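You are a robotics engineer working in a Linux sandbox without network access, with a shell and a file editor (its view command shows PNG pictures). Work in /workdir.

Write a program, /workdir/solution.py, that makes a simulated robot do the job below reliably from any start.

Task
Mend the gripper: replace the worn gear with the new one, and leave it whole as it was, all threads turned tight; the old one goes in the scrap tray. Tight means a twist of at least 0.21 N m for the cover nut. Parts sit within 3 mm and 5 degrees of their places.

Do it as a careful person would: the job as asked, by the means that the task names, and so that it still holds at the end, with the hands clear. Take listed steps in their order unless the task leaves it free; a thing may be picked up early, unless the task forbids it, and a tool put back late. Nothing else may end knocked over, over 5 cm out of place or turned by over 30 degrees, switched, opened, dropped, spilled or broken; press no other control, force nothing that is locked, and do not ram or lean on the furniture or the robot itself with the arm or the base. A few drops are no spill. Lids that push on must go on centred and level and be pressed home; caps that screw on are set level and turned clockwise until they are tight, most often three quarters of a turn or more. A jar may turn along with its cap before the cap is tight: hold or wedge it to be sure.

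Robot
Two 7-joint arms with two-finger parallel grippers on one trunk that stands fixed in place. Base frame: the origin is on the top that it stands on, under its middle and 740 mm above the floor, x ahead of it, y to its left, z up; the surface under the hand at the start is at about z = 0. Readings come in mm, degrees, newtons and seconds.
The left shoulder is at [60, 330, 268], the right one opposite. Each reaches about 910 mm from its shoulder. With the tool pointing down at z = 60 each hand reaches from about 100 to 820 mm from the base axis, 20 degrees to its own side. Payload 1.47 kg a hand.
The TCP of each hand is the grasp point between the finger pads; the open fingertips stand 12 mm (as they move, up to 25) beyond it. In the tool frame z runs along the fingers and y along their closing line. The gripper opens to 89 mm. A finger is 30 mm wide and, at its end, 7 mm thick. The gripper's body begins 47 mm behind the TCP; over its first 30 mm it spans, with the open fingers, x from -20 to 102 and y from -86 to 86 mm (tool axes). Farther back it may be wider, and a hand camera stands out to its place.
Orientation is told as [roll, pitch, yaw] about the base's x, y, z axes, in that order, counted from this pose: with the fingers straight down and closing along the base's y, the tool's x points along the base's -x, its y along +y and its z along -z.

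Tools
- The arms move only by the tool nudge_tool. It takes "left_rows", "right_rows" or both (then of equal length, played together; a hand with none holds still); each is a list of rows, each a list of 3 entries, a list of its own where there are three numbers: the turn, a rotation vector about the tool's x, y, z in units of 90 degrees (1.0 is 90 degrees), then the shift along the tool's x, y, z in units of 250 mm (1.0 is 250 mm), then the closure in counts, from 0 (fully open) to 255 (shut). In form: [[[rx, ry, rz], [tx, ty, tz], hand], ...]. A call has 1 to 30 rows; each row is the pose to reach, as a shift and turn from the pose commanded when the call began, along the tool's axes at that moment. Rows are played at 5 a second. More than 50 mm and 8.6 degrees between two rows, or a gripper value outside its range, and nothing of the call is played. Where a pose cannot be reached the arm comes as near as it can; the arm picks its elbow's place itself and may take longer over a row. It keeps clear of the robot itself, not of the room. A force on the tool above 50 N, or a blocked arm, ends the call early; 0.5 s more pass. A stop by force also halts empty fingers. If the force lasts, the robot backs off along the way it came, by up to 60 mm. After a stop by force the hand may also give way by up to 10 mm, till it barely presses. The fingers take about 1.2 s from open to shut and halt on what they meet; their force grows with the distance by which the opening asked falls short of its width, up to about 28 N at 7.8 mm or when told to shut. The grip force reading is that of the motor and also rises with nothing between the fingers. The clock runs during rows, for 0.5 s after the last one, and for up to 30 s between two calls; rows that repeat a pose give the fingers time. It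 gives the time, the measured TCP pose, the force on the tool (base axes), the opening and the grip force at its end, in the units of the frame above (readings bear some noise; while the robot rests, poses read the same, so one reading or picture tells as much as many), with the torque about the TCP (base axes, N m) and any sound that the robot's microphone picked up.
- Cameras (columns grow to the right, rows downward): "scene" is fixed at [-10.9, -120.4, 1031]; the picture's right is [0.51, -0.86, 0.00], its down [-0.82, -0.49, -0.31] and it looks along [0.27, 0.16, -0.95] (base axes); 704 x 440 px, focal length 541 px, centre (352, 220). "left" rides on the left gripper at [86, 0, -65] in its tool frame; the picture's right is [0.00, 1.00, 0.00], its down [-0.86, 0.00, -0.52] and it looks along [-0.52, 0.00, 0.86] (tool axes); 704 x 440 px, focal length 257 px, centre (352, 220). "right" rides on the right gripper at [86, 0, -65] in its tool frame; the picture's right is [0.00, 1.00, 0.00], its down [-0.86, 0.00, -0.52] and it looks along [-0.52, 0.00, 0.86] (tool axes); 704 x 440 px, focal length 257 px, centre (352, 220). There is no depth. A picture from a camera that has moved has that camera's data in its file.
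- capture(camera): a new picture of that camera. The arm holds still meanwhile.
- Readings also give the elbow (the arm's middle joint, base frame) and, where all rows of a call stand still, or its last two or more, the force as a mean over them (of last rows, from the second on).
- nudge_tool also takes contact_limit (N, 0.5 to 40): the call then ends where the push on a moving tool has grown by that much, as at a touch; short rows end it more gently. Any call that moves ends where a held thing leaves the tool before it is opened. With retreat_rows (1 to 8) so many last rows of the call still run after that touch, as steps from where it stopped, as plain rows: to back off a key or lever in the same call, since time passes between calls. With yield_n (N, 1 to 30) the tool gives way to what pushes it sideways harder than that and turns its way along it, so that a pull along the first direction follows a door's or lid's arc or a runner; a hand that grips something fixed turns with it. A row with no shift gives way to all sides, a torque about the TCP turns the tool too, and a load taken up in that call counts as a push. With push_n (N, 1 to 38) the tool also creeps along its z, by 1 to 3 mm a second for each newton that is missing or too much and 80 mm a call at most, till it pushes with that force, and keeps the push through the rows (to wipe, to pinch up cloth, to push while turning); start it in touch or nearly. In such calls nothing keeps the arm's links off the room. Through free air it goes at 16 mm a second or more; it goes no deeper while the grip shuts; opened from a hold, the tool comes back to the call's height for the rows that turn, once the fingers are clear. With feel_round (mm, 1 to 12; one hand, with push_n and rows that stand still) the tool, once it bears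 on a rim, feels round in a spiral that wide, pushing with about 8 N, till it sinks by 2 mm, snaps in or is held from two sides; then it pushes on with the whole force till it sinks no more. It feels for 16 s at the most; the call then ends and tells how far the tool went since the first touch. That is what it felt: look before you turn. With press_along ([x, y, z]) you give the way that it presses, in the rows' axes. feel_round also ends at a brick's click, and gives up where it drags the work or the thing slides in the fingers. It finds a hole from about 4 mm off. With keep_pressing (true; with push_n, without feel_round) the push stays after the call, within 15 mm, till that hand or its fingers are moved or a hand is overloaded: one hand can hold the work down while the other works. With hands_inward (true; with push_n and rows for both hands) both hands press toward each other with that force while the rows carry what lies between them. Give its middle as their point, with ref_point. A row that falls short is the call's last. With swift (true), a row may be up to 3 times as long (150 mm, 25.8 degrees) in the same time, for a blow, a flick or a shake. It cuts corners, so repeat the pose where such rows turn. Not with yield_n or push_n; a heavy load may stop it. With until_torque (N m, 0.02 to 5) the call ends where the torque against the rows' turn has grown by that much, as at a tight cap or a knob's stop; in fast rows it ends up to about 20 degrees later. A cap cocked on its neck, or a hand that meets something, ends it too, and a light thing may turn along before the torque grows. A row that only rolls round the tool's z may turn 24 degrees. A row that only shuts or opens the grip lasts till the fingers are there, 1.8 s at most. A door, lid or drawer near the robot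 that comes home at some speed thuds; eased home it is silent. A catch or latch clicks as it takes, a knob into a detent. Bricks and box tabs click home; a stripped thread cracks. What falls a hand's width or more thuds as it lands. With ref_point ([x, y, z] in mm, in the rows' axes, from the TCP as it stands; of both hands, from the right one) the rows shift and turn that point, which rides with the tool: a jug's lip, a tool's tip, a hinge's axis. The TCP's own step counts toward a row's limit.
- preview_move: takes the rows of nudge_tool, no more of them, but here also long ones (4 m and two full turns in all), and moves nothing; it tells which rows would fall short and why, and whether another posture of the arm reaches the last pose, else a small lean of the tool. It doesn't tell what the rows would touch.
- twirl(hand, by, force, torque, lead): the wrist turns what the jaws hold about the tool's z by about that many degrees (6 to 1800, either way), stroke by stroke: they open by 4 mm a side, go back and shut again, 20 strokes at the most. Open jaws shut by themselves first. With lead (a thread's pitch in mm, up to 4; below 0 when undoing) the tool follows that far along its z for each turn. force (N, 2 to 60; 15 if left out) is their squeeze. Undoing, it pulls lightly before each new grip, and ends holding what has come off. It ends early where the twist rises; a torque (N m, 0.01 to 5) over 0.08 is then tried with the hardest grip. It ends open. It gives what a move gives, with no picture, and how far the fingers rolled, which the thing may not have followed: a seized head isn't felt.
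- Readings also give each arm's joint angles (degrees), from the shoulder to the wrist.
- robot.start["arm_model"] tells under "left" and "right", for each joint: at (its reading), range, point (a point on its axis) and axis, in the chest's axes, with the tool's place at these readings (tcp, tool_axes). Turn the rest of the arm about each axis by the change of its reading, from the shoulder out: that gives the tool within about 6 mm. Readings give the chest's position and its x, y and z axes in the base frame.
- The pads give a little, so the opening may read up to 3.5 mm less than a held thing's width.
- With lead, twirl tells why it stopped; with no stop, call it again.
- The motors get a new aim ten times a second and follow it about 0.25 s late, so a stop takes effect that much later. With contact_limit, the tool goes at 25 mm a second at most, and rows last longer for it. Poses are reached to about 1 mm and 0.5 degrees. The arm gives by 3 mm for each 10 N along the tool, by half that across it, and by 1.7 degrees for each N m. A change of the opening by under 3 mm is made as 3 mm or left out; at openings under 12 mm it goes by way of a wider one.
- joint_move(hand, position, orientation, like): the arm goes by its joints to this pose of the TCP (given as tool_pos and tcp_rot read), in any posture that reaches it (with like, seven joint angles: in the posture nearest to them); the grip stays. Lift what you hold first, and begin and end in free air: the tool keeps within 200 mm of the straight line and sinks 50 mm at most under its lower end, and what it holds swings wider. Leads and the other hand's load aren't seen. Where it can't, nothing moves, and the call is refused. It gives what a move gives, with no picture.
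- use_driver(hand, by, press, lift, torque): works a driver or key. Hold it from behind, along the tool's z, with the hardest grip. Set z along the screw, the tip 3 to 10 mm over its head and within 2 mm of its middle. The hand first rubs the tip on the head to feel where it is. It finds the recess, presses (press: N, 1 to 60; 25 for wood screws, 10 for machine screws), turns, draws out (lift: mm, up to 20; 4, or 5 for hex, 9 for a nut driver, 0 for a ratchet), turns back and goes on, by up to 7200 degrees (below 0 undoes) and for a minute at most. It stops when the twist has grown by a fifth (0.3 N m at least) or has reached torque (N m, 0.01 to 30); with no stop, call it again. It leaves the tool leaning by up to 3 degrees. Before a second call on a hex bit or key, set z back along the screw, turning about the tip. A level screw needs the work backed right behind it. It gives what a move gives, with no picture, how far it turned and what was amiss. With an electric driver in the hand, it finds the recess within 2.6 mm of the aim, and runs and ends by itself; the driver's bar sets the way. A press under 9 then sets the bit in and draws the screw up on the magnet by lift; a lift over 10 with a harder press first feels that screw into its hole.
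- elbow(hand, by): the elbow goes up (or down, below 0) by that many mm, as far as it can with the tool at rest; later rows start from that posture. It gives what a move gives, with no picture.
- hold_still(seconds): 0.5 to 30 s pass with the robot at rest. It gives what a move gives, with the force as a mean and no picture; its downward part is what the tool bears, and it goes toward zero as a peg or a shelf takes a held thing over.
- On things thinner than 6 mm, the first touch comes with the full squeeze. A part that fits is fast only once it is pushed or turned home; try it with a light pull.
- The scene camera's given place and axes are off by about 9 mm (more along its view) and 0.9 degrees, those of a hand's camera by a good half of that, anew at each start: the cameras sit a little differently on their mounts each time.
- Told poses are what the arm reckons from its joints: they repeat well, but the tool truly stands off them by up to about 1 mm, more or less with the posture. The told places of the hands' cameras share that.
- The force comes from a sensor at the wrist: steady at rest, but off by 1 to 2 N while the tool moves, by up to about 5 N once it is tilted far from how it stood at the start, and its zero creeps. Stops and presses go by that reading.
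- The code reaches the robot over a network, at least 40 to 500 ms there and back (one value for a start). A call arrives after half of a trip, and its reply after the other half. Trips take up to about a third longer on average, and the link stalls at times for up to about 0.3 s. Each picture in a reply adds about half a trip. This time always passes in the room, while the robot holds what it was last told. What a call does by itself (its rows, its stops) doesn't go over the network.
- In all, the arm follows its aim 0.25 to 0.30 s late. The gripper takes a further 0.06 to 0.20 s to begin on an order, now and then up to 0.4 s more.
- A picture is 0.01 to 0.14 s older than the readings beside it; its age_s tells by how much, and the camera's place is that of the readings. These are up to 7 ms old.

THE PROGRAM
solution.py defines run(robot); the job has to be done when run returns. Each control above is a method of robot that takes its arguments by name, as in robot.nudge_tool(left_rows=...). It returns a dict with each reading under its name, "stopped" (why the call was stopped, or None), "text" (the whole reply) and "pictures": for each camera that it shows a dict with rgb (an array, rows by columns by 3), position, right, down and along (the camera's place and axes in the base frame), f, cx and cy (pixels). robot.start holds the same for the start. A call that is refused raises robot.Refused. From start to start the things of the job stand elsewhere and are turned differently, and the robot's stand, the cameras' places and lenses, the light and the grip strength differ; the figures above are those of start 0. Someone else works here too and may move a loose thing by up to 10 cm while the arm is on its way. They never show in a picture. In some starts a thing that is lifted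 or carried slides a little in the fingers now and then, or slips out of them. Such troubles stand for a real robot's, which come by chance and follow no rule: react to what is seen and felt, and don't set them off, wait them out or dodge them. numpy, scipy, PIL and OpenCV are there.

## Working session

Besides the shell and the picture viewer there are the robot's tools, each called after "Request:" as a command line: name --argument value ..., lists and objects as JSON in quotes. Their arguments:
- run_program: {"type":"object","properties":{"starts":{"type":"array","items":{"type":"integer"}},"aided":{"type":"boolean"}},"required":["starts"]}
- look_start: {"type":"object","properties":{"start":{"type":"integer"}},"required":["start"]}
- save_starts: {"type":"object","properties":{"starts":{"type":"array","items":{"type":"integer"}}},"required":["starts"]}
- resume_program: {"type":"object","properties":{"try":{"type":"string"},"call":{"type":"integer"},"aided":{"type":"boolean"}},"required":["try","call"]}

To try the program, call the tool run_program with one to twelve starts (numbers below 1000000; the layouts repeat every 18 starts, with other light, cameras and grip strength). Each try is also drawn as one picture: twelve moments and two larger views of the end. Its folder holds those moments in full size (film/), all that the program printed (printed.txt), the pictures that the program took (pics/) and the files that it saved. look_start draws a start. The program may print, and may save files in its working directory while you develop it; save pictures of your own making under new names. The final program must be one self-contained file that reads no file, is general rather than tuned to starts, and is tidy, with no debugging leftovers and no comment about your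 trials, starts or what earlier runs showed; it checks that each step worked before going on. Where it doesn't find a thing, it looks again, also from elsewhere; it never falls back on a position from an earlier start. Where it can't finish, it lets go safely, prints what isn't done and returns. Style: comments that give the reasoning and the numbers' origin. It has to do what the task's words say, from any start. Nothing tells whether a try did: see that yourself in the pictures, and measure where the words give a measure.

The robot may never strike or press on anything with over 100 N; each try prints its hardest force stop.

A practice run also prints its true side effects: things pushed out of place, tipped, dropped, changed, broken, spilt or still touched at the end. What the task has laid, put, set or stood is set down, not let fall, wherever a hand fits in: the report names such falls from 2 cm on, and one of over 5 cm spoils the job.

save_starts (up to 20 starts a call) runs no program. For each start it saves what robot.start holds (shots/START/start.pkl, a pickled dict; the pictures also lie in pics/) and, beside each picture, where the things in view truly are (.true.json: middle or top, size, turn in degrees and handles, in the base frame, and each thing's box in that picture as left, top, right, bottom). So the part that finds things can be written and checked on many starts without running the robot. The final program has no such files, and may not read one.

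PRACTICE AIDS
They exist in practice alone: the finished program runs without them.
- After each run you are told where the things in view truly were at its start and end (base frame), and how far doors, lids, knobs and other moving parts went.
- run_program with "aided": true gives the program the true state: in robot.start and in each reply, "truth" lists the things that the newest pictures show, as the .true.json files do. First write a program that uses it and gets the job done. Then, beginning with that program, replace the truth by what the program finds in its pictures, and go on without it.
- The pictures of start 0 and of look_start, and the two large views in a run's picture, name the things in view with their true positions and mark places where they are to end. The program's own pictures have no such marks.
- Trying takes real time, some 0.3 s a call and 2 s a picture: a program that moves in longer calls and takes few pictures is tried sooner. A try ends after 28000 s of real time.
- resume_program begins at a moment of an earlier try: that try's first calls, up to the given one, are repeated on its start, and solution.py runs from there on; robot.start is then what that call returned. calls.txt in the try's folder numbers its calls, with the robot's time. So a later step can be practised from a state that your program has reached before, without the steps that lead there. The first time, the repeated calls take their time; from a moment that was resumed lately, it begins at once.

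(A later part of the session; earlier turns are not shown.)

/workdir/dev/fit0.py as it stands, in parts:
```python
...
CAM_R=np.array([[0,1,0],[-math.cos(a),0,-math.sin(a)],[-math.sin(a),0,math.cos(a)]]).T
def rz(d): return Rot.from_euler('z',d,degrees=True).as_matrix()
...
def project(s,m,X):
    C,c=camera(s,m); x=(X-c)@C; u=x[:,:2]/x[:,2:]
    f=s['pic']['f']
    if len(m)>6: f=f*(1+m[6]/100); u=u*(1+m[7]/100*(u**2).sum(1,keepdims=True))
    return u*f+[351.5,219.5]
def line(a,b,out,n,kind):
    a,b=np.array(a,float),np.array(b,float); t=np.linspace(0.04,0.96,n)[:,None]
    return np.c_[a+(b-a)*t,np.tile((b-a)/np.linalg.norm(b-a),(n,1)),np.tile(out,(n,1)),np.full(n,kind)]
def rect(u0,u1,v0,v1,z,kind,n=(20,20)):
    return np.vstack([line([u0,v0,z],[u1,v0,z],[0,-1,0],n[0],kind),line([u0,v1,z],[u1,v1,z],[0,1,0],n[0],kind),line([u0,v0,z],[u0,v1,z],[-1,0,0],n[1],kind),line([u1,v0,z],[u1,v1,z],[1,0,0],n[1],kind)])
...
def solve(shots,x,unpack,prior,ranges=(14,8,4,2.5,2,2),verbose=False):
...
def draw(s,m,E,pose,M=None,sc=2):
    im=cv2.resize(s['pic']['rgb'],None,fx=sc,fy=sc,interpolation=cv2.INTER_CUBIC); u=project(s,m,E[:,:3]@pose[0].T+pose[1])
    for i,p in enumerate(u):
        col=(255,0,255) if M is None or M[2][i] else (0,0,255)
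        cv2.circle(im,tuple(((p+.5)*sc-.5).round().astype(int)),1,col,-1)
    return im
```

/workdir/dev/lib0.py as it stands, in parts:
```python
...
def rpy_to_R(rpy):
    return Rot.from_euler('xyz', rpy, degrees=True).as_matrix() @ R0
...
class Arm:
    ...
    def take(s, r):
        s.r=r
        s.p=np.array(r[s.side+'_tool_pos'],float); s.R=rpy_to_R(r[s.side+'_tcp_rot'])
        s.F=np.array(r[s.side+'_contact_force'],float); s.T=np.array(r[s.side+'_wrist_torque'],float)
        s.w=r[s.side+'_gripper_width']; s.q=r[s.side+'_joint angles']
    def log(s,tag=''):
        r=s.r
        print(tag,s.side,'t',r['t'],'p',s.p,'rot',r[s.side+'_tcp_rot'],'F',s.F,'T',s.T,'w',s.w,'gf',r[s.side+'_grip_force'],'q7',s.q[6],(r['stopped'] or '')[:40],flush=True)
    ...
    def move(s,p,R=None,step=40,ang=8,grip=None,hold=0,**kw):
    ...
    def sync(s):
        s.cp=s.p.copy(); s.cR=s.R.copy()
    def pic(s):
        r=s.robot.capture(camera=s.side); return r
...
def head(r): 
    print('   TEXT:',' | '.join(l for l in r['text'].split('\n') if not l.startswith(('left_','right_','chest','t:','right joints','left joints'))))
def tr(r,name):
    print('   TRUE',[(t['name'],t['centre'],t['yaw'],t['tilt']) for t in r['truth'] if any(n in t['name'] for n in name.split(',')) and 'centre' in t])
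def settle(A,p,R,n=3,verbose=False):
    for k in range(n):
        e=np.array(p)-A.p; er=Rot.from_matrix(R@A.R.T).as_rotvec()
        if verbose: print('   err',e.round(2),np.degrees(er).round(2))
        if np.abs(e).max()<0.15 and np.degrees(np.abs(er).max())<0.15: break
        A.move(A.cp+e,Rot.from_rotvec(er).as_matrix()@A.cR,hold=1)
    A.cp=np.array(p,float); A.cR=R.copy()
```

View /tmp/a.png

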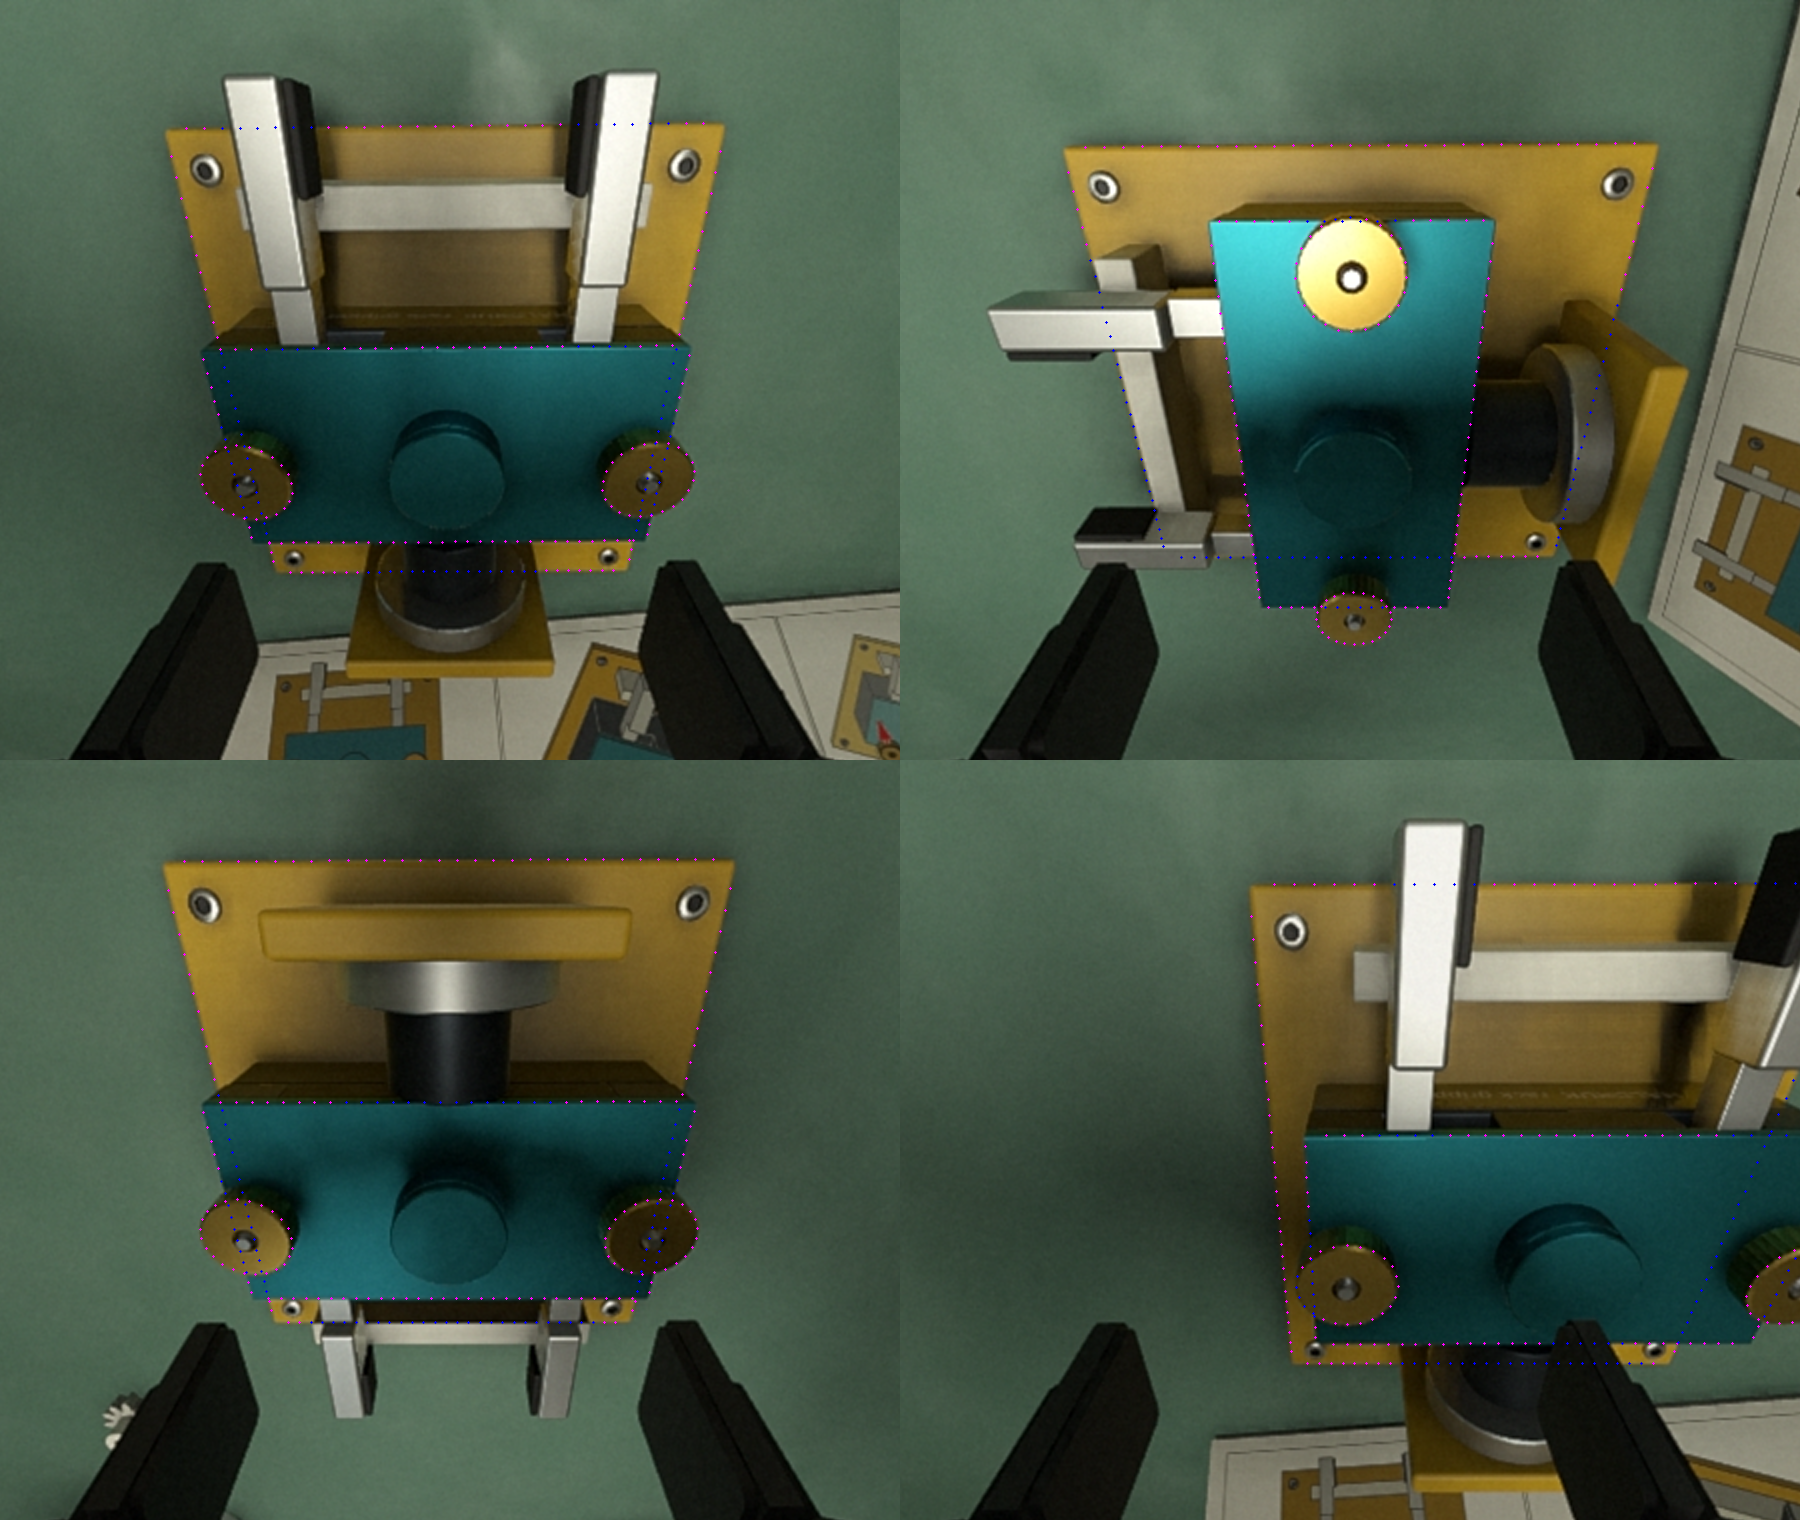

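```bash
cd /workdir; cat > dev/old.py <<'EOF'
import sys; sys.path.insert(0,'/workdir/dev')
from fit0 import *
from PIL import Image
import json
np.set_printoptions(precision=2,suppress=True,linewidth=200)
MR=np.array([4.49,2.09,-5.15,0.61,-0.23,0.33])
def load(run,n,w=67.6,side='right'):
    j=json.load(open(f'/workdir/runs/{run}/pics/{n:03d}_{side}.json')); j['rgb']=np.array(Image.open(f'/workdir/runs/{run}/pics/{n:03d}_{side}.png').convert('RGB'))
    C=np.c_[j['right'],j['down'],j['along']]; C=Rot.from_matrix(C).as_matrix()
    R=C@Rot.from_rotvec([0,0,0]).as_matrix()@CAM_R.T
    R=Rot.from_rotvec([0,0,0]).as_matrix()@R@Rot.from_rotvec([0.0005,0,0.0018]).as_matrix()
    p=np.array(j['position'])-R@np.array([86.2,-0.0,-63.8])+[0,0.8,0]
    return dict(pic=j,p=p,R=R,w=w)
def ortho(s,m,pose,z,half,res):
    g=np.arange(-half,half,res); V,U=np.meshgrid(g,g); X=np.c_[U.ravel(),V.ravel(),np.full(U.size,z)]@pose[0].T+pose[1]
    u=project(s,m,X).reshape(*U.shape,2).astype(np.float32)
    return cv2.remap(s['pic']['rgb'],u[...,0],u[...,1],cv2.INTER_CUBIC)
def grid(im,half,res,step=5):
    im=im.copy()
    for t in np.arange(-(half//step)*step,half,step):
        k=int(round((t+half)/res)); 
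        if 0<=k<im.shape[0]: im[k,::6]=(255,0,255) if t else (255,0,0); im[::6,k]=(255,0,255) if t else (255,0,0)
    return im
EOF
cat > /tmp/t.py <<'EOF'
import sys; sys.path.insert(0,'/workdir/dev')
from old import *
S=[load('005_start0',n) for n in (111,113,115,118)]+[load('006_start0',n,33) for n in (138,140)]
def model(d):
    hu,hv,hz=d
    E=np.vstack([rect(-95,100,-90,90,8,2,(30,30)),line([-hu,-hv,hz],[hu,-hv,hz],[0,-1,0],16,0),line([-hu,hv,hz],[hu,hv,hz],[0,1,0],16,0),line([hu,-hv,hz],[hu,hv,hz],[1,0,0],30,0),line([-hu,-hv,hz],[-hu,-53,hz],[-1,0,0],6,0),line([-hu,53,hz],[-hu,hv,hz],[-1,0,0],6,0)])
    B=[([-37,-72,8],[37,72,49]),([-110,-55,36],[-38,-35,56]),([-110,35,36],[-38,55,56]),([-85,-60,8],[-68,60,36]),([70,-46,8],[95,46,90]),([38,-30,8],[75,30,70])]
    return E,B
def unpack(p,i):
    E,B=model(p[:3]); q=p[3+4*i:7+4*i]; return MR,E,(rz(q[2]),np.array([375.7+q[0],119.7+q[1],q[3]])),B
p,e,M=solve(S,np.r_[38,73,50,np.zeros(24)],unpack,np.full(27,1e-2),(8,4,3,2,2))
print(p[:3],p[3:].reshape(-1,4),np.median(np.abs(e)))
ims=[grid(ortho(S[i],MR,unpack(p,i)[2],z,32,0.1),32,0.1) for i,z in ((2,49),(3,49),(4,49),(2,61),(3,61),(1,61))]
Image.fromarray(np.vstack([np.hstack(ims[:3]),np.hstack(ims[3:])])).save('/tmp/a.png')
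EOF
python3 /tmp/t.py
```

```text
[37.77 72.78 50.75] [[ 0.15  0.27 -0.12 -0.55]
 [ 0.48  0.11 -0.14 -0.22]
 [ 1.09 -0.04  0.   -0.97]
 [-0.35 -0.15 -0.09 -0.84]
 [-0.1   0.1  -0.03 -0.55]
 [ 0.24 -0.07 -0.12 -0.73]] 0.10939826021681762
```

View /tmp/a.png

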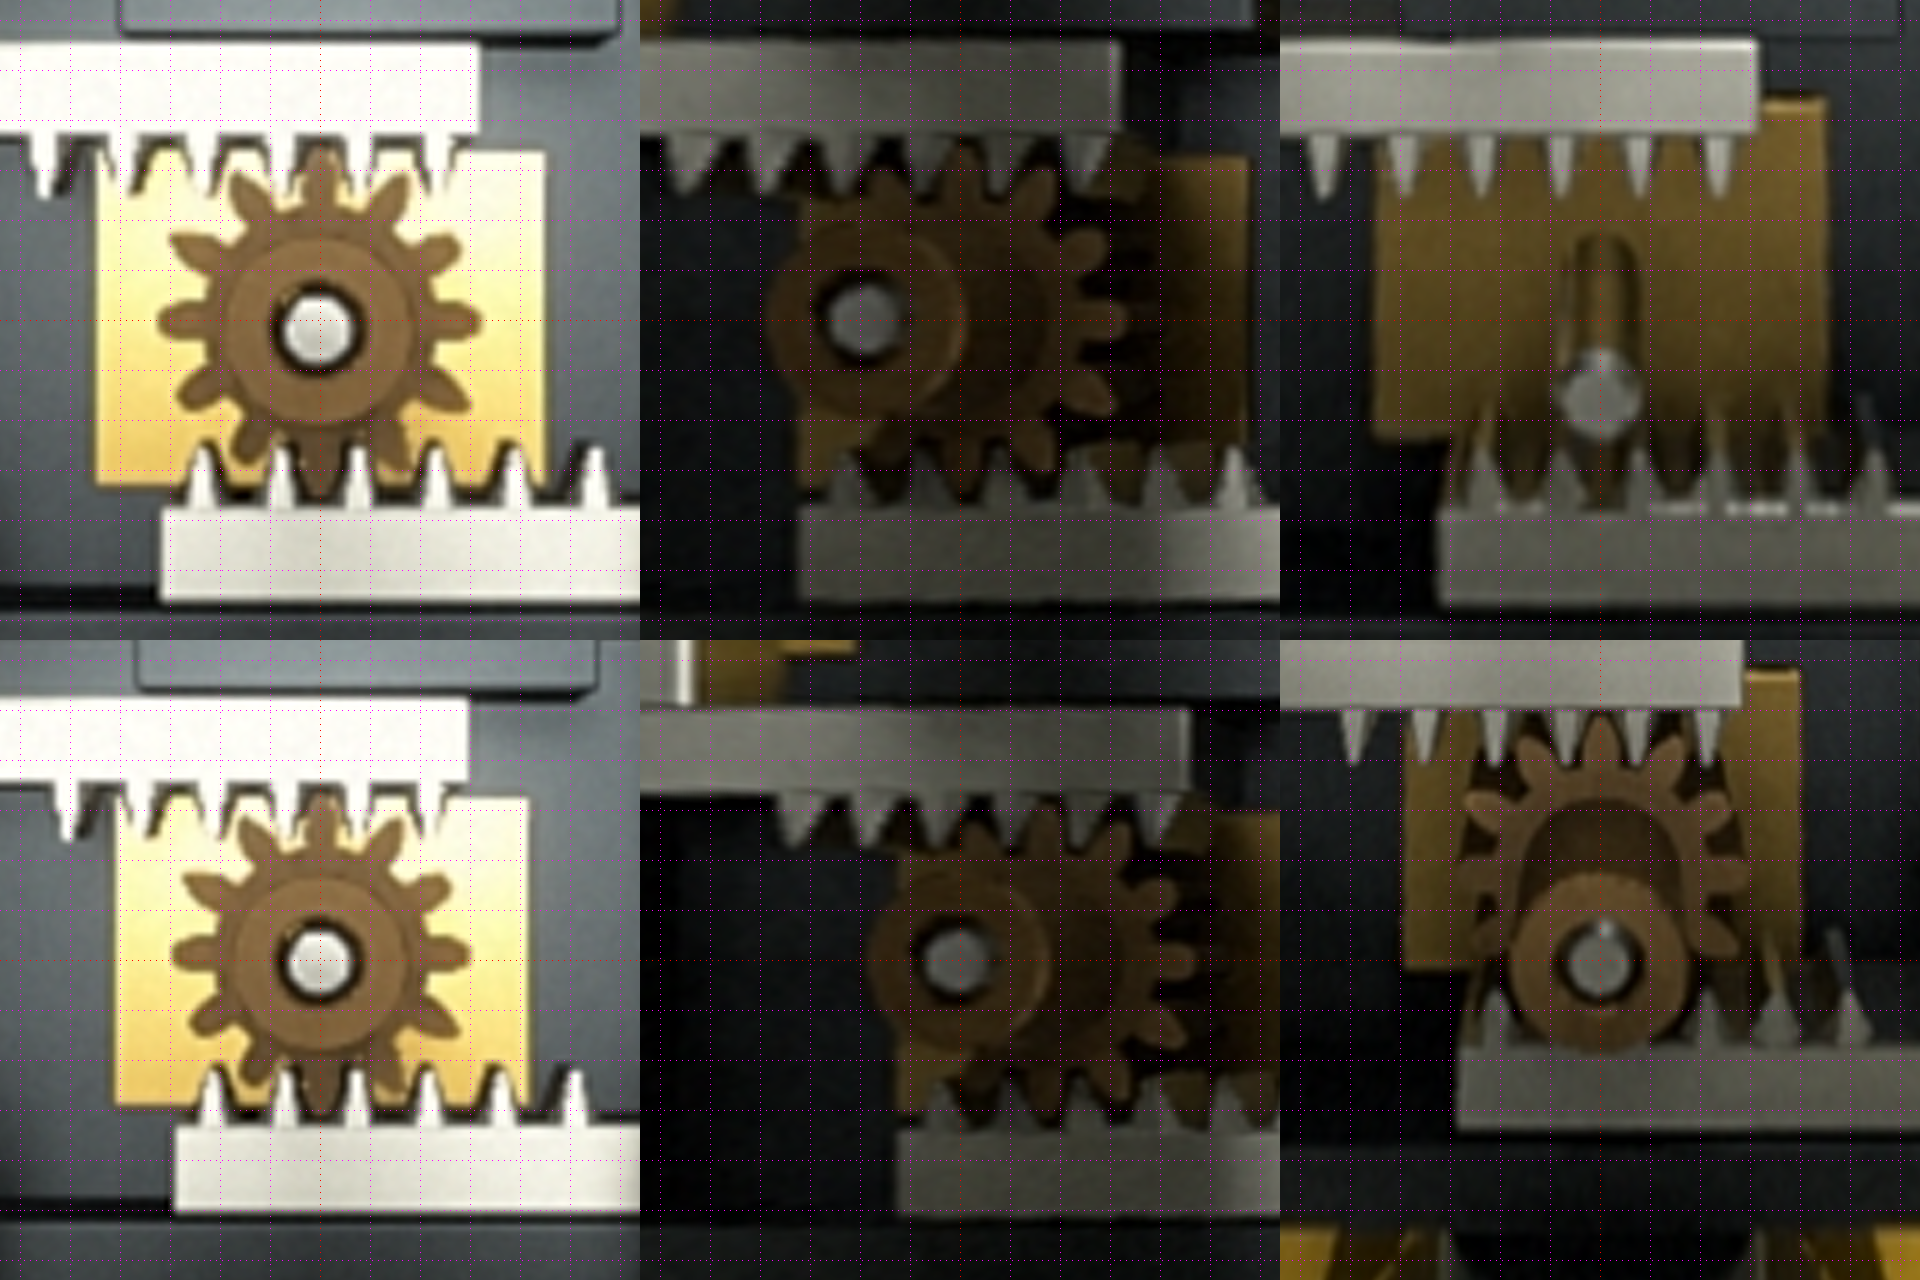

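```bash
cd /workdir; cat > /tmp/t.py <<'EOF'
import sys; sys.path.insert(0,'/workdir/dev')
from old import *
rec=pickle.load(open('/workdir/runs/009_start0/rec.pkl','rb')); S=[r for r in rec if r['side']=='right']
pose=(rz(-0.08),np.array([376.06,119.65,0]))
# free dims: jaws, upright, bar
def unpack(d,i):
    ju0,ju1,jv0,jv1,jz,uu0,uu1,uv,uz=d
    E=np.vstack([rect(ju0,ju1,jv0,jv1,jz,0,(16,4)),rect(ju0,ju1,-jv1,-jv0,jz,0,(16,4)),rect(uu0,uu1,-uv,uv,uz,0,(4,16))])
    return MR,E,pose,[([-38,-73,8],[38,73,55])]
d,e,M=solve(S,[-105,-50,39,51,56,76,88,42,85],unpack,np.full(9,1e-2),(14,10,8,4,3,2,2)); print(d,np.median(np.abs(e)))
ims=[draw(S[i],*unpack(d,i)[:3],M[i],1.4)[0:480,170:810] for i in (1,3,5)]
g=[load('006_start0',n,33) for n in (143,145,148)]
o=[grid(np.clip(ortho(s,MR,(rz(2),np.array([202.9,303.9,0])),z,24,0.1)*k,0,255).astype(np.uint8),24,0.1) for s,z,k in ((g[0],10,1.5),(g[1],10,1.5),(g[1],22,1.5),(g[2],10,3.))]
Image.fromarray(np.vstack([np.hstack(ims),np.hstack(o)])).save('/tmp/a.png')
EOF
python3 /tmp/t.py
```

```text
[-103.71  -56.4    38.28   49.68   55.97   78.05   87.79   39.51   76.29] 0.23763058713947569
```

View /tmp/a.png

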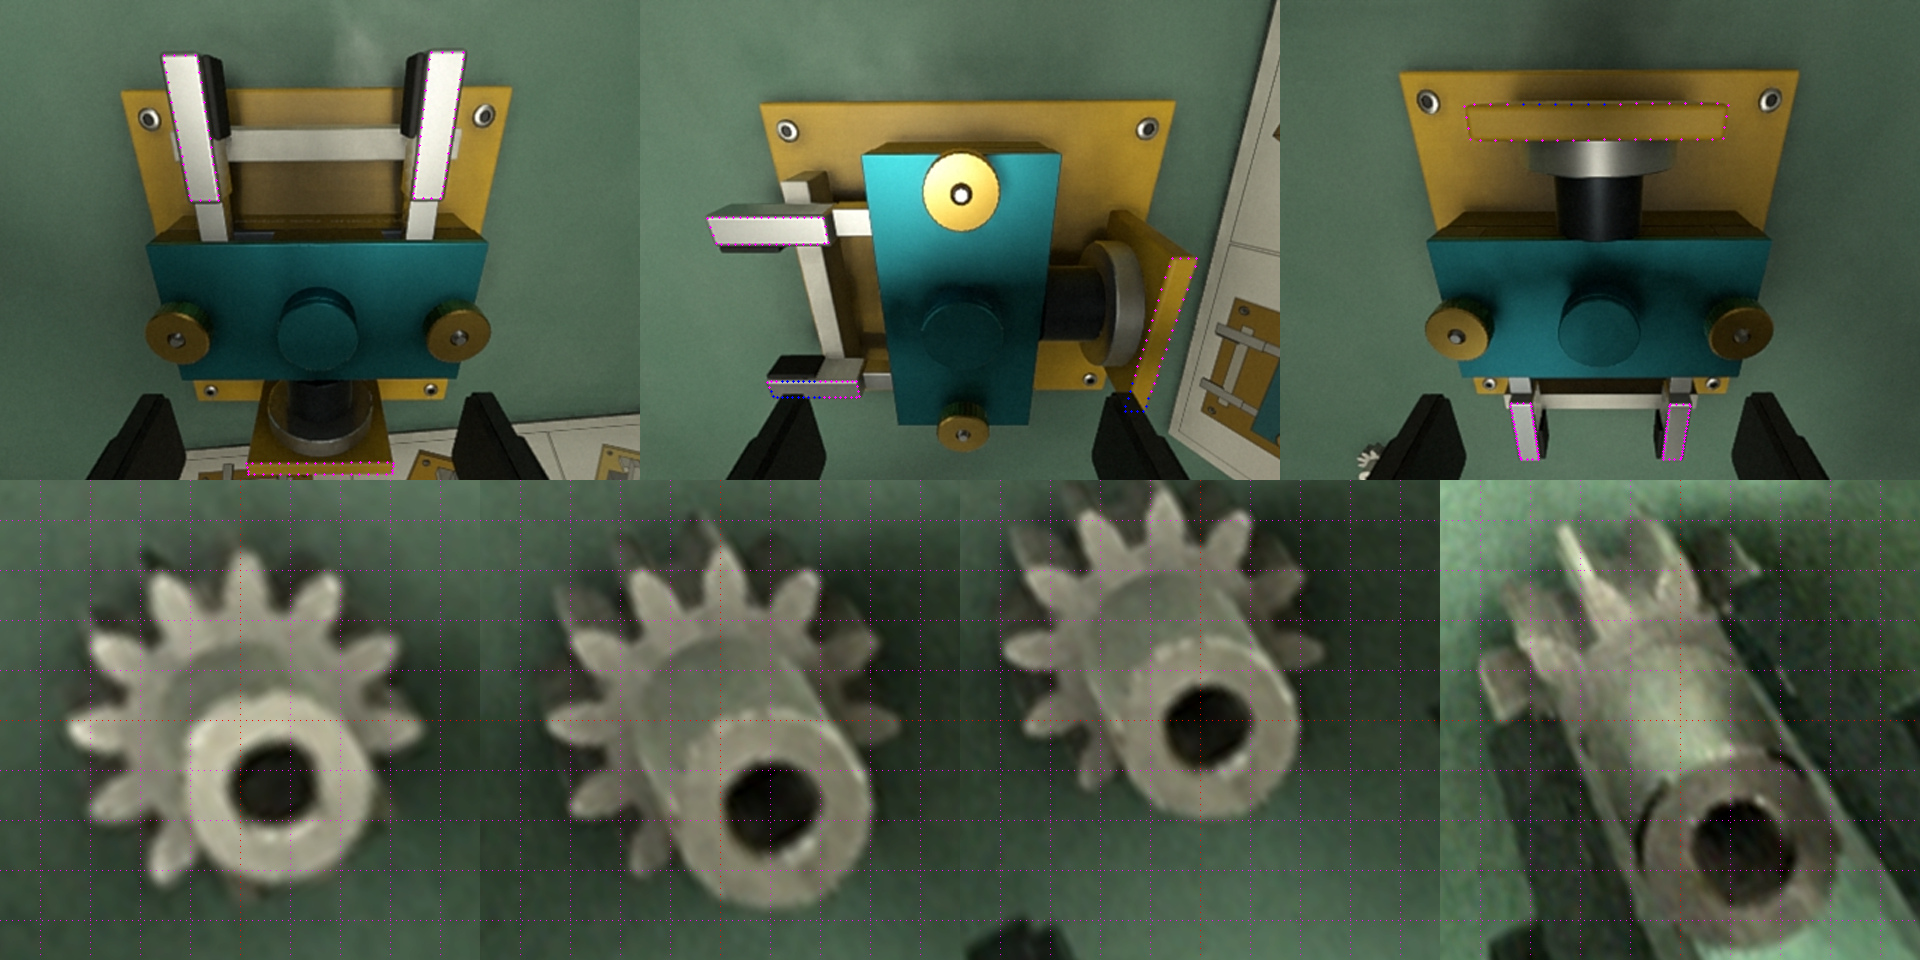

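```bash
cd /workdir; cat dev/lib0.py > solution.py; cat >> solution.py <<'EOF'
def run(robot):
    A=Arm(robot,'right'); A.grip=255
    D=rpy_to_R([0,0,0])
    for k in range(5):
        r=robot.twirl(hand='right',by=1800,force=30,lead=1.0,torque=0.3); A.take(r); A.log('twirl'); head(r); tr(A.pic(),'nut')
        if r['stopped']: break
    A.sync(); A.move(A.cp,grip=255,hold=3); A.log('grip')
    for k in range(12):
        A.move(A.cp,Rot.from_euler('z',-1.5,degrees=True).as_matrix()@A.cR,hold=2); print(A.r['right_tcp_rot'],A.T,A.F,[l for l in A.r['text'].split('\n') if 'sound' in l or 'hear' in l])
    tr(A.pic(),'nut')
EOF
```

```text
(no output)
```

Request:
resume_program --try "006_start0" --call 157 --aided true

```text
start 0: the program ran to its end; ended at 756 s after 20 calls; force stops 0; side effects: grip nut1 is still touched; picture: runs/010_start0/film.png
truly, at the start (base frame, mm): short jaw middle [316.0, 102.0, 46.0], turned -90.0 degrees; long jaw middle [337.0, 137.0, 46.0], turned -90.0 degrees; new gear middle [202.0, 304.0, 11.0], turned -178.0 degrees; gripper cover middle [375.0, 120.0, 60.0], turned -90.0 degrees; cover nut middle [375.0, 182.0, 63.0], turned -90.0 degrees; cover nut middle [375.0, 58.0, 63.0], turned -90.0 degrees; grip scrap top [335.0, -260.0, 4.0], turned -90.0 degrees; gripper leaflet middle [608.0, 202.0, 133.0], turned -84.0 degrees; scrap tray middle [335.0, -260.0, 15.0], turned -90.0 degrees
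truly, at the end (base frame, mm): short jaw middle [316.0, 102.0, 46.0], turned -90.0 degrees; long jaw middle [337.0, 137.0, 46.0], turned -90.0 degrees; new gear middle [375.0, 120.0, 50.0], turned 151.0 degrees; gripper cover middle [375.0, 120.0, 60.0], turned -90.0 degrees; cover nut middle [310.0, -60.0, 8.0], turned -93.0 degrees; cover nut middle [375.0, 182.0, 62.0], turned 111.0 degrees; worn gear middle [336.0, -259.0, 15.0], turned -90.0 degrees; gripper leaflet middle [608.0, 202.0, 133.0], turned -84.0 degrees; scrap tray middle [335.0, -260.0, 15.0], turned -90.0 degrees
twirl right t 651.6 p [376.1 181.9  82.8] rot [-0.9, 0.0, 59.3] F [1.4 0.7 0.2] T [-0.1   0.21  0.02] w 40.7 gf 0.1 q7 173.1 
   TEXT: fingers rolled: 1200.0 | strokes: 7
   TRUE [('cover nut', [310.0, -60.0, 8.0], -93.0, 0), ('cover nut', [375.0, 182.0, 65.0], 24.0, 0)]
twirl right t 715.0 p [376.  181.3  80.3] rot [0.2, 0.1, 60.0] F [1.1 0.6 0.5] T [-0.09  0.18  0.02] w 40.7 gf 0.0 q7 171.8 
   TEXT: fingers rolled: 900.0 | strokes: 6
   TRUE [('cover nut', [310.0, -60.0, 8.0], -93.0, 0), ('cover nut', [375.0, 182.0, 63.0], -156.0, 0)]
twirl right t 739.2 p [376.2 181.5  79.9] rot [0.1, -0.4, 148.2] F [1.  0.8 0.1] T [-0.12  0.16  0.02] w 40.7 gf 0.0 q7 90.9 the twist at the wrist rose to the torqu
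   TEXT: fingers rolled: 85.0 | strokes: 3 | stopped: the twist at the wrist rose to the torque asked for
   TRUE [('cover nut', [310.0, -60.0, 8.0], -93.0, 0), ('cover nut', [375.0, 182.0, 62.0], 113.0, 0)]
grip right t 741.4 p [376.2 181.5  79.9] rot [0.1, -0.4, 148.3] F [2.1 2.4 0.1] T [-0.1   0.18 -0.02] w 26.5 gf 27.7 q7 90.9 
[0.1, -0.4, 147.2] [ 0.04 -0.07  0.24] [0.7 1.1 0. ] []
[0.1, -0.4, 145.5] [0.02 0.   0.35] [ 0.1 -0.3  0.6] []
[0.1, -0.5, 144.1] [-0.2   0.28  0.27] [1.2 1.2 0.2] []
[0.1, -0.5, 142.6] [-0.07  0.13  0.3 ] [1.6 1.7 0.2] []
[0.1, -0.5, 141.3] [-0.2   0.28  0.28] [0.8 0.4 0.9] []
[0.1, -0.5, 139.7] [-0.2   0.27  0.24] [0.9 0.2 1. ] []
[0.1, -0.5, 138.3] [-0.17  0.3   0.22] [1.7 1.5 0.2] []
[0.1, -0.6, 136.4] [-0.18  0.32  0.2 ] [1.  0.1 1.2] []
[0.1, -0.6, 135.2] [-0.2   0.25  0.2 ] [1.6 2.  0.1] []
[0.1, -0.2, 133.4] [0.03 0.06 0.14] [ 0.7  3.7 -0.1] []
[0.1, -0.2, 132.1] [-0.04  0.15  0.27] [0.9 0.7 0.2] []
[0.1, -0.3, 130.5] [-0.09  0.    0.16] [0.6 1.2 0.7] []
   TRUE [('cover nut', [310.0, -60.0, 8.0], -93.0, 0), ('cover nut', [375.0, 182.0, 62.0], 111.0, 0)]
```

```bash
cd /workdir; D=$(ls -d runs/* | tail -1); head -c 900 $D/printed.txt
```

```text
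twirl right t 651.6 p [376.1 181.9  82.8] rot [-0.9, 0.0, 59.3] F [1.4 0.7 0.2] T [-0.1   0.21  0.02] w 40.7 gf 0.1 q7 173.1 
   TEXT: fingers rolled: 1200.0 | strokes: 7
   TRUE [('cover nut', [310.0, -60.0, 8.0], -93.0, 0), ('cover nut', [375.0, 182.0, 65.0], 24.0, 0)]
twirl right t 715.0 p [376.  181.3  80.3] rot [0.2, 0.1, 60.0] F [1.1 0.6 0.5] T [-0.09  0.18  0.02] w 40.7 gf 0.0 q7 171.8 
   TEXT: fingers rolled: 900.0 | strokes: 6
   TRUE [('cover nut', [310.0, -60.0, 8.0], -93.0, 0), ('cover nut', [375.0, 182.0, 63.0], -156.0, 0)]
twirl right t 739.2 p [376.2 181.5  79.9] rot [0.1, -0.4, 148.2] F [1.  0.8 0.1] T [-0.12  0.16  0.02] w 40.7 gf 0.0 q7 90.9 the twist at the wrist rose to the torqu
   TEXT: fingers rolled: 85.0 | strokes: 3 | stopped: the twist at the wrist rose to the torque asked for
   TRUE [('cover nut', [310.0, -60.0, 8.0], -93.0, 0), ('cover nut', [375.0, 182.0, 
```

```bash
cd /workdir; grep -E " (54[0-9]|55[0-1]|56[0-8]|58[01])\.[0-9] s" runs/006_start0/calls.txt | tr '\n' ';'
cat dev/lib0.py > solution.py; cat >> solution.py <<'EOF'
def run(robot):
    A=Arm(robot,'right'); A.grip=255
    A.take(robot.hold_still(seconds=0.5)); A.sync()
    D=rpy_to_R([0,0,0])
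    settle(A,[376,120,104],D,n=2)
    for lim,pts in ((4,[(375.2,120),(375.8,120),(376.4,120),(374.6,120),(375.7,120.7),(375.7,119.3),(375.7,118.8)]),(10,[(376.8,120),(375.7,121.2),(374.2,120)])):
      for x,y in pts:
        A.move([x,y,106],D); A.move([x,y,100],D,step=2); p0=A.p.copy()
        r=A.move([x,y,76],D,step=2,contact_limit=lim)
        t=[t for t in A.pic()['truth'] if t['name']=='new gear'][0]
        print(lim,p0,'->',A.p,A.F,bool(r['stopped']),t['centre'],t['yaw'],t['tilt'])
        A.cR=D; A.cp=np.array([x,y,A.cp[2]]); A.move([x,y,106],D,step=6)
    A.move([377.5,120.5,100],D,hold=1)
    r=robot.nudge_tool(right_rows=[[[0,0,0],[0,0,0],255]]*2,push_n=6,feel_round=3); A.take(r); A.log(); head(r); tr(A.pic(),'new,jaw')
EOF
```

```text
123 540.4 s nudge_tool;124 542.0 s nudge_tool;125 542.1 s capture;126 544.6 s nudge_tool;127 544.6 s capture;128 546.8 s nudge_tool;129 546.9 s capture;130 548.0 s nudge_tool;131 548.1 s capture;132 550.2 s nudge_tool;133 550.3 s capture;134 551.8 s nudge_tool;140 560.7 s nudge_tool;141 562.9 s nudge_tool;142 563.9 s nudge_tool;143 564.0 s capture;144 567.6 s nudge_tool;145 567.7 s capture;153 580.0 s nudge_tool;154 581.0 s nudge_tool;155 581.1 s capture;
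```

Request:
resume_program --try "006_start0" --call 131 --aided true

```text
start 0: the program ran to its end; ended at 609 s after 56 calls; force stops 0; side effects: grip gear is still touched; picture: runs/011_start0/film.png
truly, at the start (base frame, mm): short jaw middle [316.0, 102.0, 46.0], turned -90.0 degrees; long jaw middle [337.0, 137.0, 46.0], turned -90.0 degrees; new gear middle [202.0, 304.0, 11.0], turned -178.0 degrees; gripper cover middle [375.0, 120.0, 60.0], turned -90.0 degrees; cover nut middle [375.0, 182.0, 63.0], turned -90.0 degrees; cover nut middle [375.0, 58.0, 63.0], turned -90.0 degrees; grip scrap top [335.0, -260.0, 4.0], turned -90.0 degrees; gripper leaflet middle [608.0, 202.0, 133.0], turned -84.0 degrees; scrap tray middle [335.0, -260.0, 15.0], turned -90.0 degrees
truly, at the end (base frame, mm): short jaw middle [316.0, 102.0, 46.0], turned -90.0 degrees; long jaw middle [337.0, 137.0, 46.0], turned -90.0 degrees; new gear middle [375.0, 120.0, 50.0], turned 147.0 degrees; gripper cover middle [481.0, -130.0, 11.0], turned -90.0 degrees; cover nut middle [310.0, -60.0, 8.0], turned -93.0 degrees; cover nut middle [375.0, -60.0, 8.0], turned 144.0 degrees; worn gear middle [336.0, -259.0, 15.0], turned -90.0 degrees; gripper leaflet middle [608.0, 202.0, 133.0], turned -84.0 degrees; scrap tray middle [335.0, -260.0, 15.0], turned -90.0 degrees
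4 [374.4 121.  100.6] -> [375.1 120.7  98.5] [1.1 0.1 0.5] True [374.0, 121.0, 71.0] 150.0 0
4 [374.8 121.2  99.5] -> [374.7 121.2  98.3] [0.8 0.1 0.4] True [374.0, 122.0, 71.0] 149.0 0
4 [375.6 120.7 100. ] -> [376.1 120.3  97.7] [1.4 0.  0.7] True [375.0, 121.0, 70.0] 149.0 0
4 [373.5 120.8 100.3] -> [373.9 121.2  98.4] [ 1.3 -0.1  0.8] True [373.0, 122.0, 71.0] 149.0 0
4 [375.  121.2 100.3] -> [375.  121.2  98.5] [0.6 0.5 0.4] True [374.0, 121.0, 71.0] 149.0 0
4 [374.8 120.  100.2] -> [375.9 119.8  77.1] [1.9 0.3 0.6] True [375.0, 120.0, 50.0] 148.0 1
4 [374.8 120.  100.5] -> [375.8 119.5  77.4] [2.4 0.9 0.6] True [375.0, 120.0, 50.0] 148.0 1
10 [375.8 120.9 100. ] -> [376.1 120.9  97.3] [0.9 0.  0.4] True [375.0, 121.0, 70.0] 147.0 2
10 [374.5 121.6 100.4] -> [374.8 121.7  98.1] [1.  0.3 1. ] True [374.0, 122.0, 71.0] 147.0 2
10 [373.6 121.  100. ] -> [373.7 121.8  98. ] [1.3 0.9 0.8] True [373.0, 122.0, 71.0] 147.0 2
 right t 608.6 p [376.7 119.3  76.6] rot [0.5, 0.1, 0.0] F [0.9 0.4 0.8] T [-0.07  0.18  0.02] w 17.2 gf 28.1 q7 -110.9 stopped in row 2 (right hand): it sank a
   TEXT: the right tool went since the first touch: [-0.3, -1.5, -21.2] | stopped in row 2 (right hand): it sank and bears again, or is held from two sides; the commanded pose is now the measured one
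   TRUE [('short jaw', [316.0, 102.0, 46.0], -90.0, 0), ('long jaw', [337.0, 137.0, 46.0], -90.0, 0), ('new gear', [375.0, 120.0, 50.0], 147.0, 0)]
```

```bash
cd /workdir; cat dev/lib0.py > solution.py; cat >> solution.py <<'EOF'
def run(robot):
    A=Arm(robot,'right'); A.grip=255
    A.take(robot.hold_still(seconds=0.5)); A.sync()
    D=rpy_to_R([0,0,0])
    def T():
        t=[t for t in A.pic()['truth'] if t['name']=='gripper cover'][0]; return t['centre'],t['foot_top_z'],t['yaw'],t['tilt']
    print(T())
    x,y=A.p[:2]
    for z in (102,99,96,94,92,91,90,89,88,86,84,83,82,81):
        A.move([x,y,z],D,step=1,hold=2); print(A.p,A.F,A.T,T())
    A.move([x,y,107],D,step=3)
    A.move([x+1.6,y+1,107],D,step=3)
    A.move([x+1.6,y+1,80],D,step=2,contact_limit=4); print(A.p,A.F,A.T,T())
    r=robot.nudge_tool(right_rows=[[[0,0,0],[0,0,0],255]]*2,push_n=6,feel_round=3); A.take(r); A.log(); head(r); print(T())
EOF
```

```text
(no output)
```

Request:
resume_program --try "006_start0" --call 143 --aided true

```text
start 0: the program ran to its end; ended at 599 s after 36 calls; force stops 0; side effects: grip cover is still touched; picture: runs/012_start0/film.png
truly, at the start (base frame, mm): short jaw middle [316.0, 102.0, 46.0], turned -90.0 degrees; long jaw middle [337.0, 137.0, 46.0], turned -90.0 degrees; new gear middle [202.0, 304.0, 11.0], turned -178.0 degrees; gripper cover middle [375.0, 120.0, 60.0], turned -90.0 degrees; cover nut middle [375.0, 182.0, 63.0], turned -90.0 degrees; cover nut middle [375.0, 58.0, 63.0], turned -90.0 degrees; grip scrap top [335.0, -260.0, 4.0], turned -90.0 degrees; gripper leaflet middle [608.0, 202.0, 133.0], turned -84.0 degrees; scrap tray middle [335.0, -260.0, 15.0], turned -90.0 degrees
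truly, at the end (base frame, mm): short jaw middle [316.0, 102.0, 46.0], turned -90.0 degrees; long jaw middle [337.0, 137.0, 46.0], turned -90.0 degrees; new gear middle [375.0, 120.0, 50.0], turned 151.0 degrees; gripper cover middle [375.0, 120.0, 60.0], turned -90.0 degrees; cover nut middle [310.0, -60.0, 8.0], turned -93.0 degrees; cover nut middle [375.0, -60.0, 8.0], turned 144.0 degrees; worn gear middle [336.0, -259.0, 15.0], turned -90.0 degrees; gripper leaflet middle [608.0, 202.0, 133.0], turned -84.0 degrees; scrap tray middle [335.0, -260.0, 15.0], turned -90.0 degrees
([376.0, 120.0, 86.0], [75.0, 96.0], -90.0, 0)
[374.7 119.7 102.6] [ 0.3  0.6 -1.4] [-0.09  0.06  0.01] ([376.0, 120.0, 80.0], [70.0, 91.0], -90.0, 0)
[374.7 119.6  99.2] [ 1.2  0.7 -1.3] [-0.11  0.18  0.01] ([376.0, 120.0, 77.0], [67.0, 88.0], -90.0, 0)
[374.7 119.6  95.8] [ 0.9  0.8 -1.6] [-0.12  0.14  0.  ] ([375.0, 120.0, 74.0], [63.0, 84.0], -90.0, 0)
[374.6 119.6  94.5] [ 1.1  0.8 -1.5] [-0.12  0.18  0.02] ([375.0, 120.0, 72.0], [62.0, 83.0], -90.0, 0)
[374.7 119.6  91.9] [ 1.1  0.6 -1.4] [-0.1   0.16  0.02] ([376.0, 120.0, 70.0], [59.0, 80.0], -90.0, 0)
[374.8 119.6  91.5] [ 1.3  0.5 -1.1] [-0.08  0.18  0.01] ([376.0, 120.0, 70.0], [59.0, 80.0], -90.0, 0)
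[374.7 119.8  90.6] [0.7 0.9 0.5] [-0.08  0.12  0.01] ([376.0, 120.0, 69.0], [57.0, 80.0], -90.0, 1)
[374.3 119.8  89.5] [-0.3  0.5  0.2] [-0.07  0.1   0.01] ([375.0, 120.0, 68.0], [55.0, 80.0], -90.0, 3)
[374.3 119.8  89.5] [-0.8  0.4 -0.1] [-0.1  0.1  0. ] ([375.0, 120.0, 67.0], [55.0, 80.0], -90.0, 3)
[374.2 120.1  89.2] [-1.2  0.6  2.8] [0.01 0.19 0.  ] ([375.0, 120.0, 67.0], [54.0, 80.0], -90.0, 3)
[374.2 120.1  89.2] [-2.7 -1.8  7.3] [-0.09  0.24 -0.02] ([375.0, 120.0, 67.0], [54.0, 80.0], -90.0, 3)
[374.2 120.1  89.2] [-3.3 -2.5  9.3] [-0.19  0.23 -0.02] ([375.0, 120.0, 67.0], [54.0, 80.0], -90.0, 3)
[374.2 120.1  89.2] [-3.8 -3.5 11.4] [-0.21  0.27 -0.01] ([375.0, 120.0, 67.0], [54.0, 80.0], -90.0, 3)
[374.3 120.2  89.1] [-4.3 -4.4 13. ] [-0.17  0.25 -0.01] ([375.0, 120.0, 67.0], [54.0, 80.0], -90.0, 3)
[376.1 120.9 104.9] [ 1.1  0.3 -1.4] [-0.05  0.17  0.01] ([377.0, 121.0, 83.0], [71.0, 95.0], -90.0, 2)
 right t 598.4 p [374.3 119.6  81.6] rot [-0.1, -0.2, -0.2] F [ 1.3  0.5 -1.6] T [-0.08  0.19  0.01] w 36.0 gf 27.5 q7 -109.9 stopped in row 2 (right hand): it sank a
   TEXT: the right tool went since the first touch: [-1.8, -1.4, -23.4] | stopped in row 2 (right hand): it sank and bears again, or is held from two sides; the commanded pose is now the measured one
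([375.0, 120.0, 60.0], [50.0, 71.0], -90.0, 0)
```

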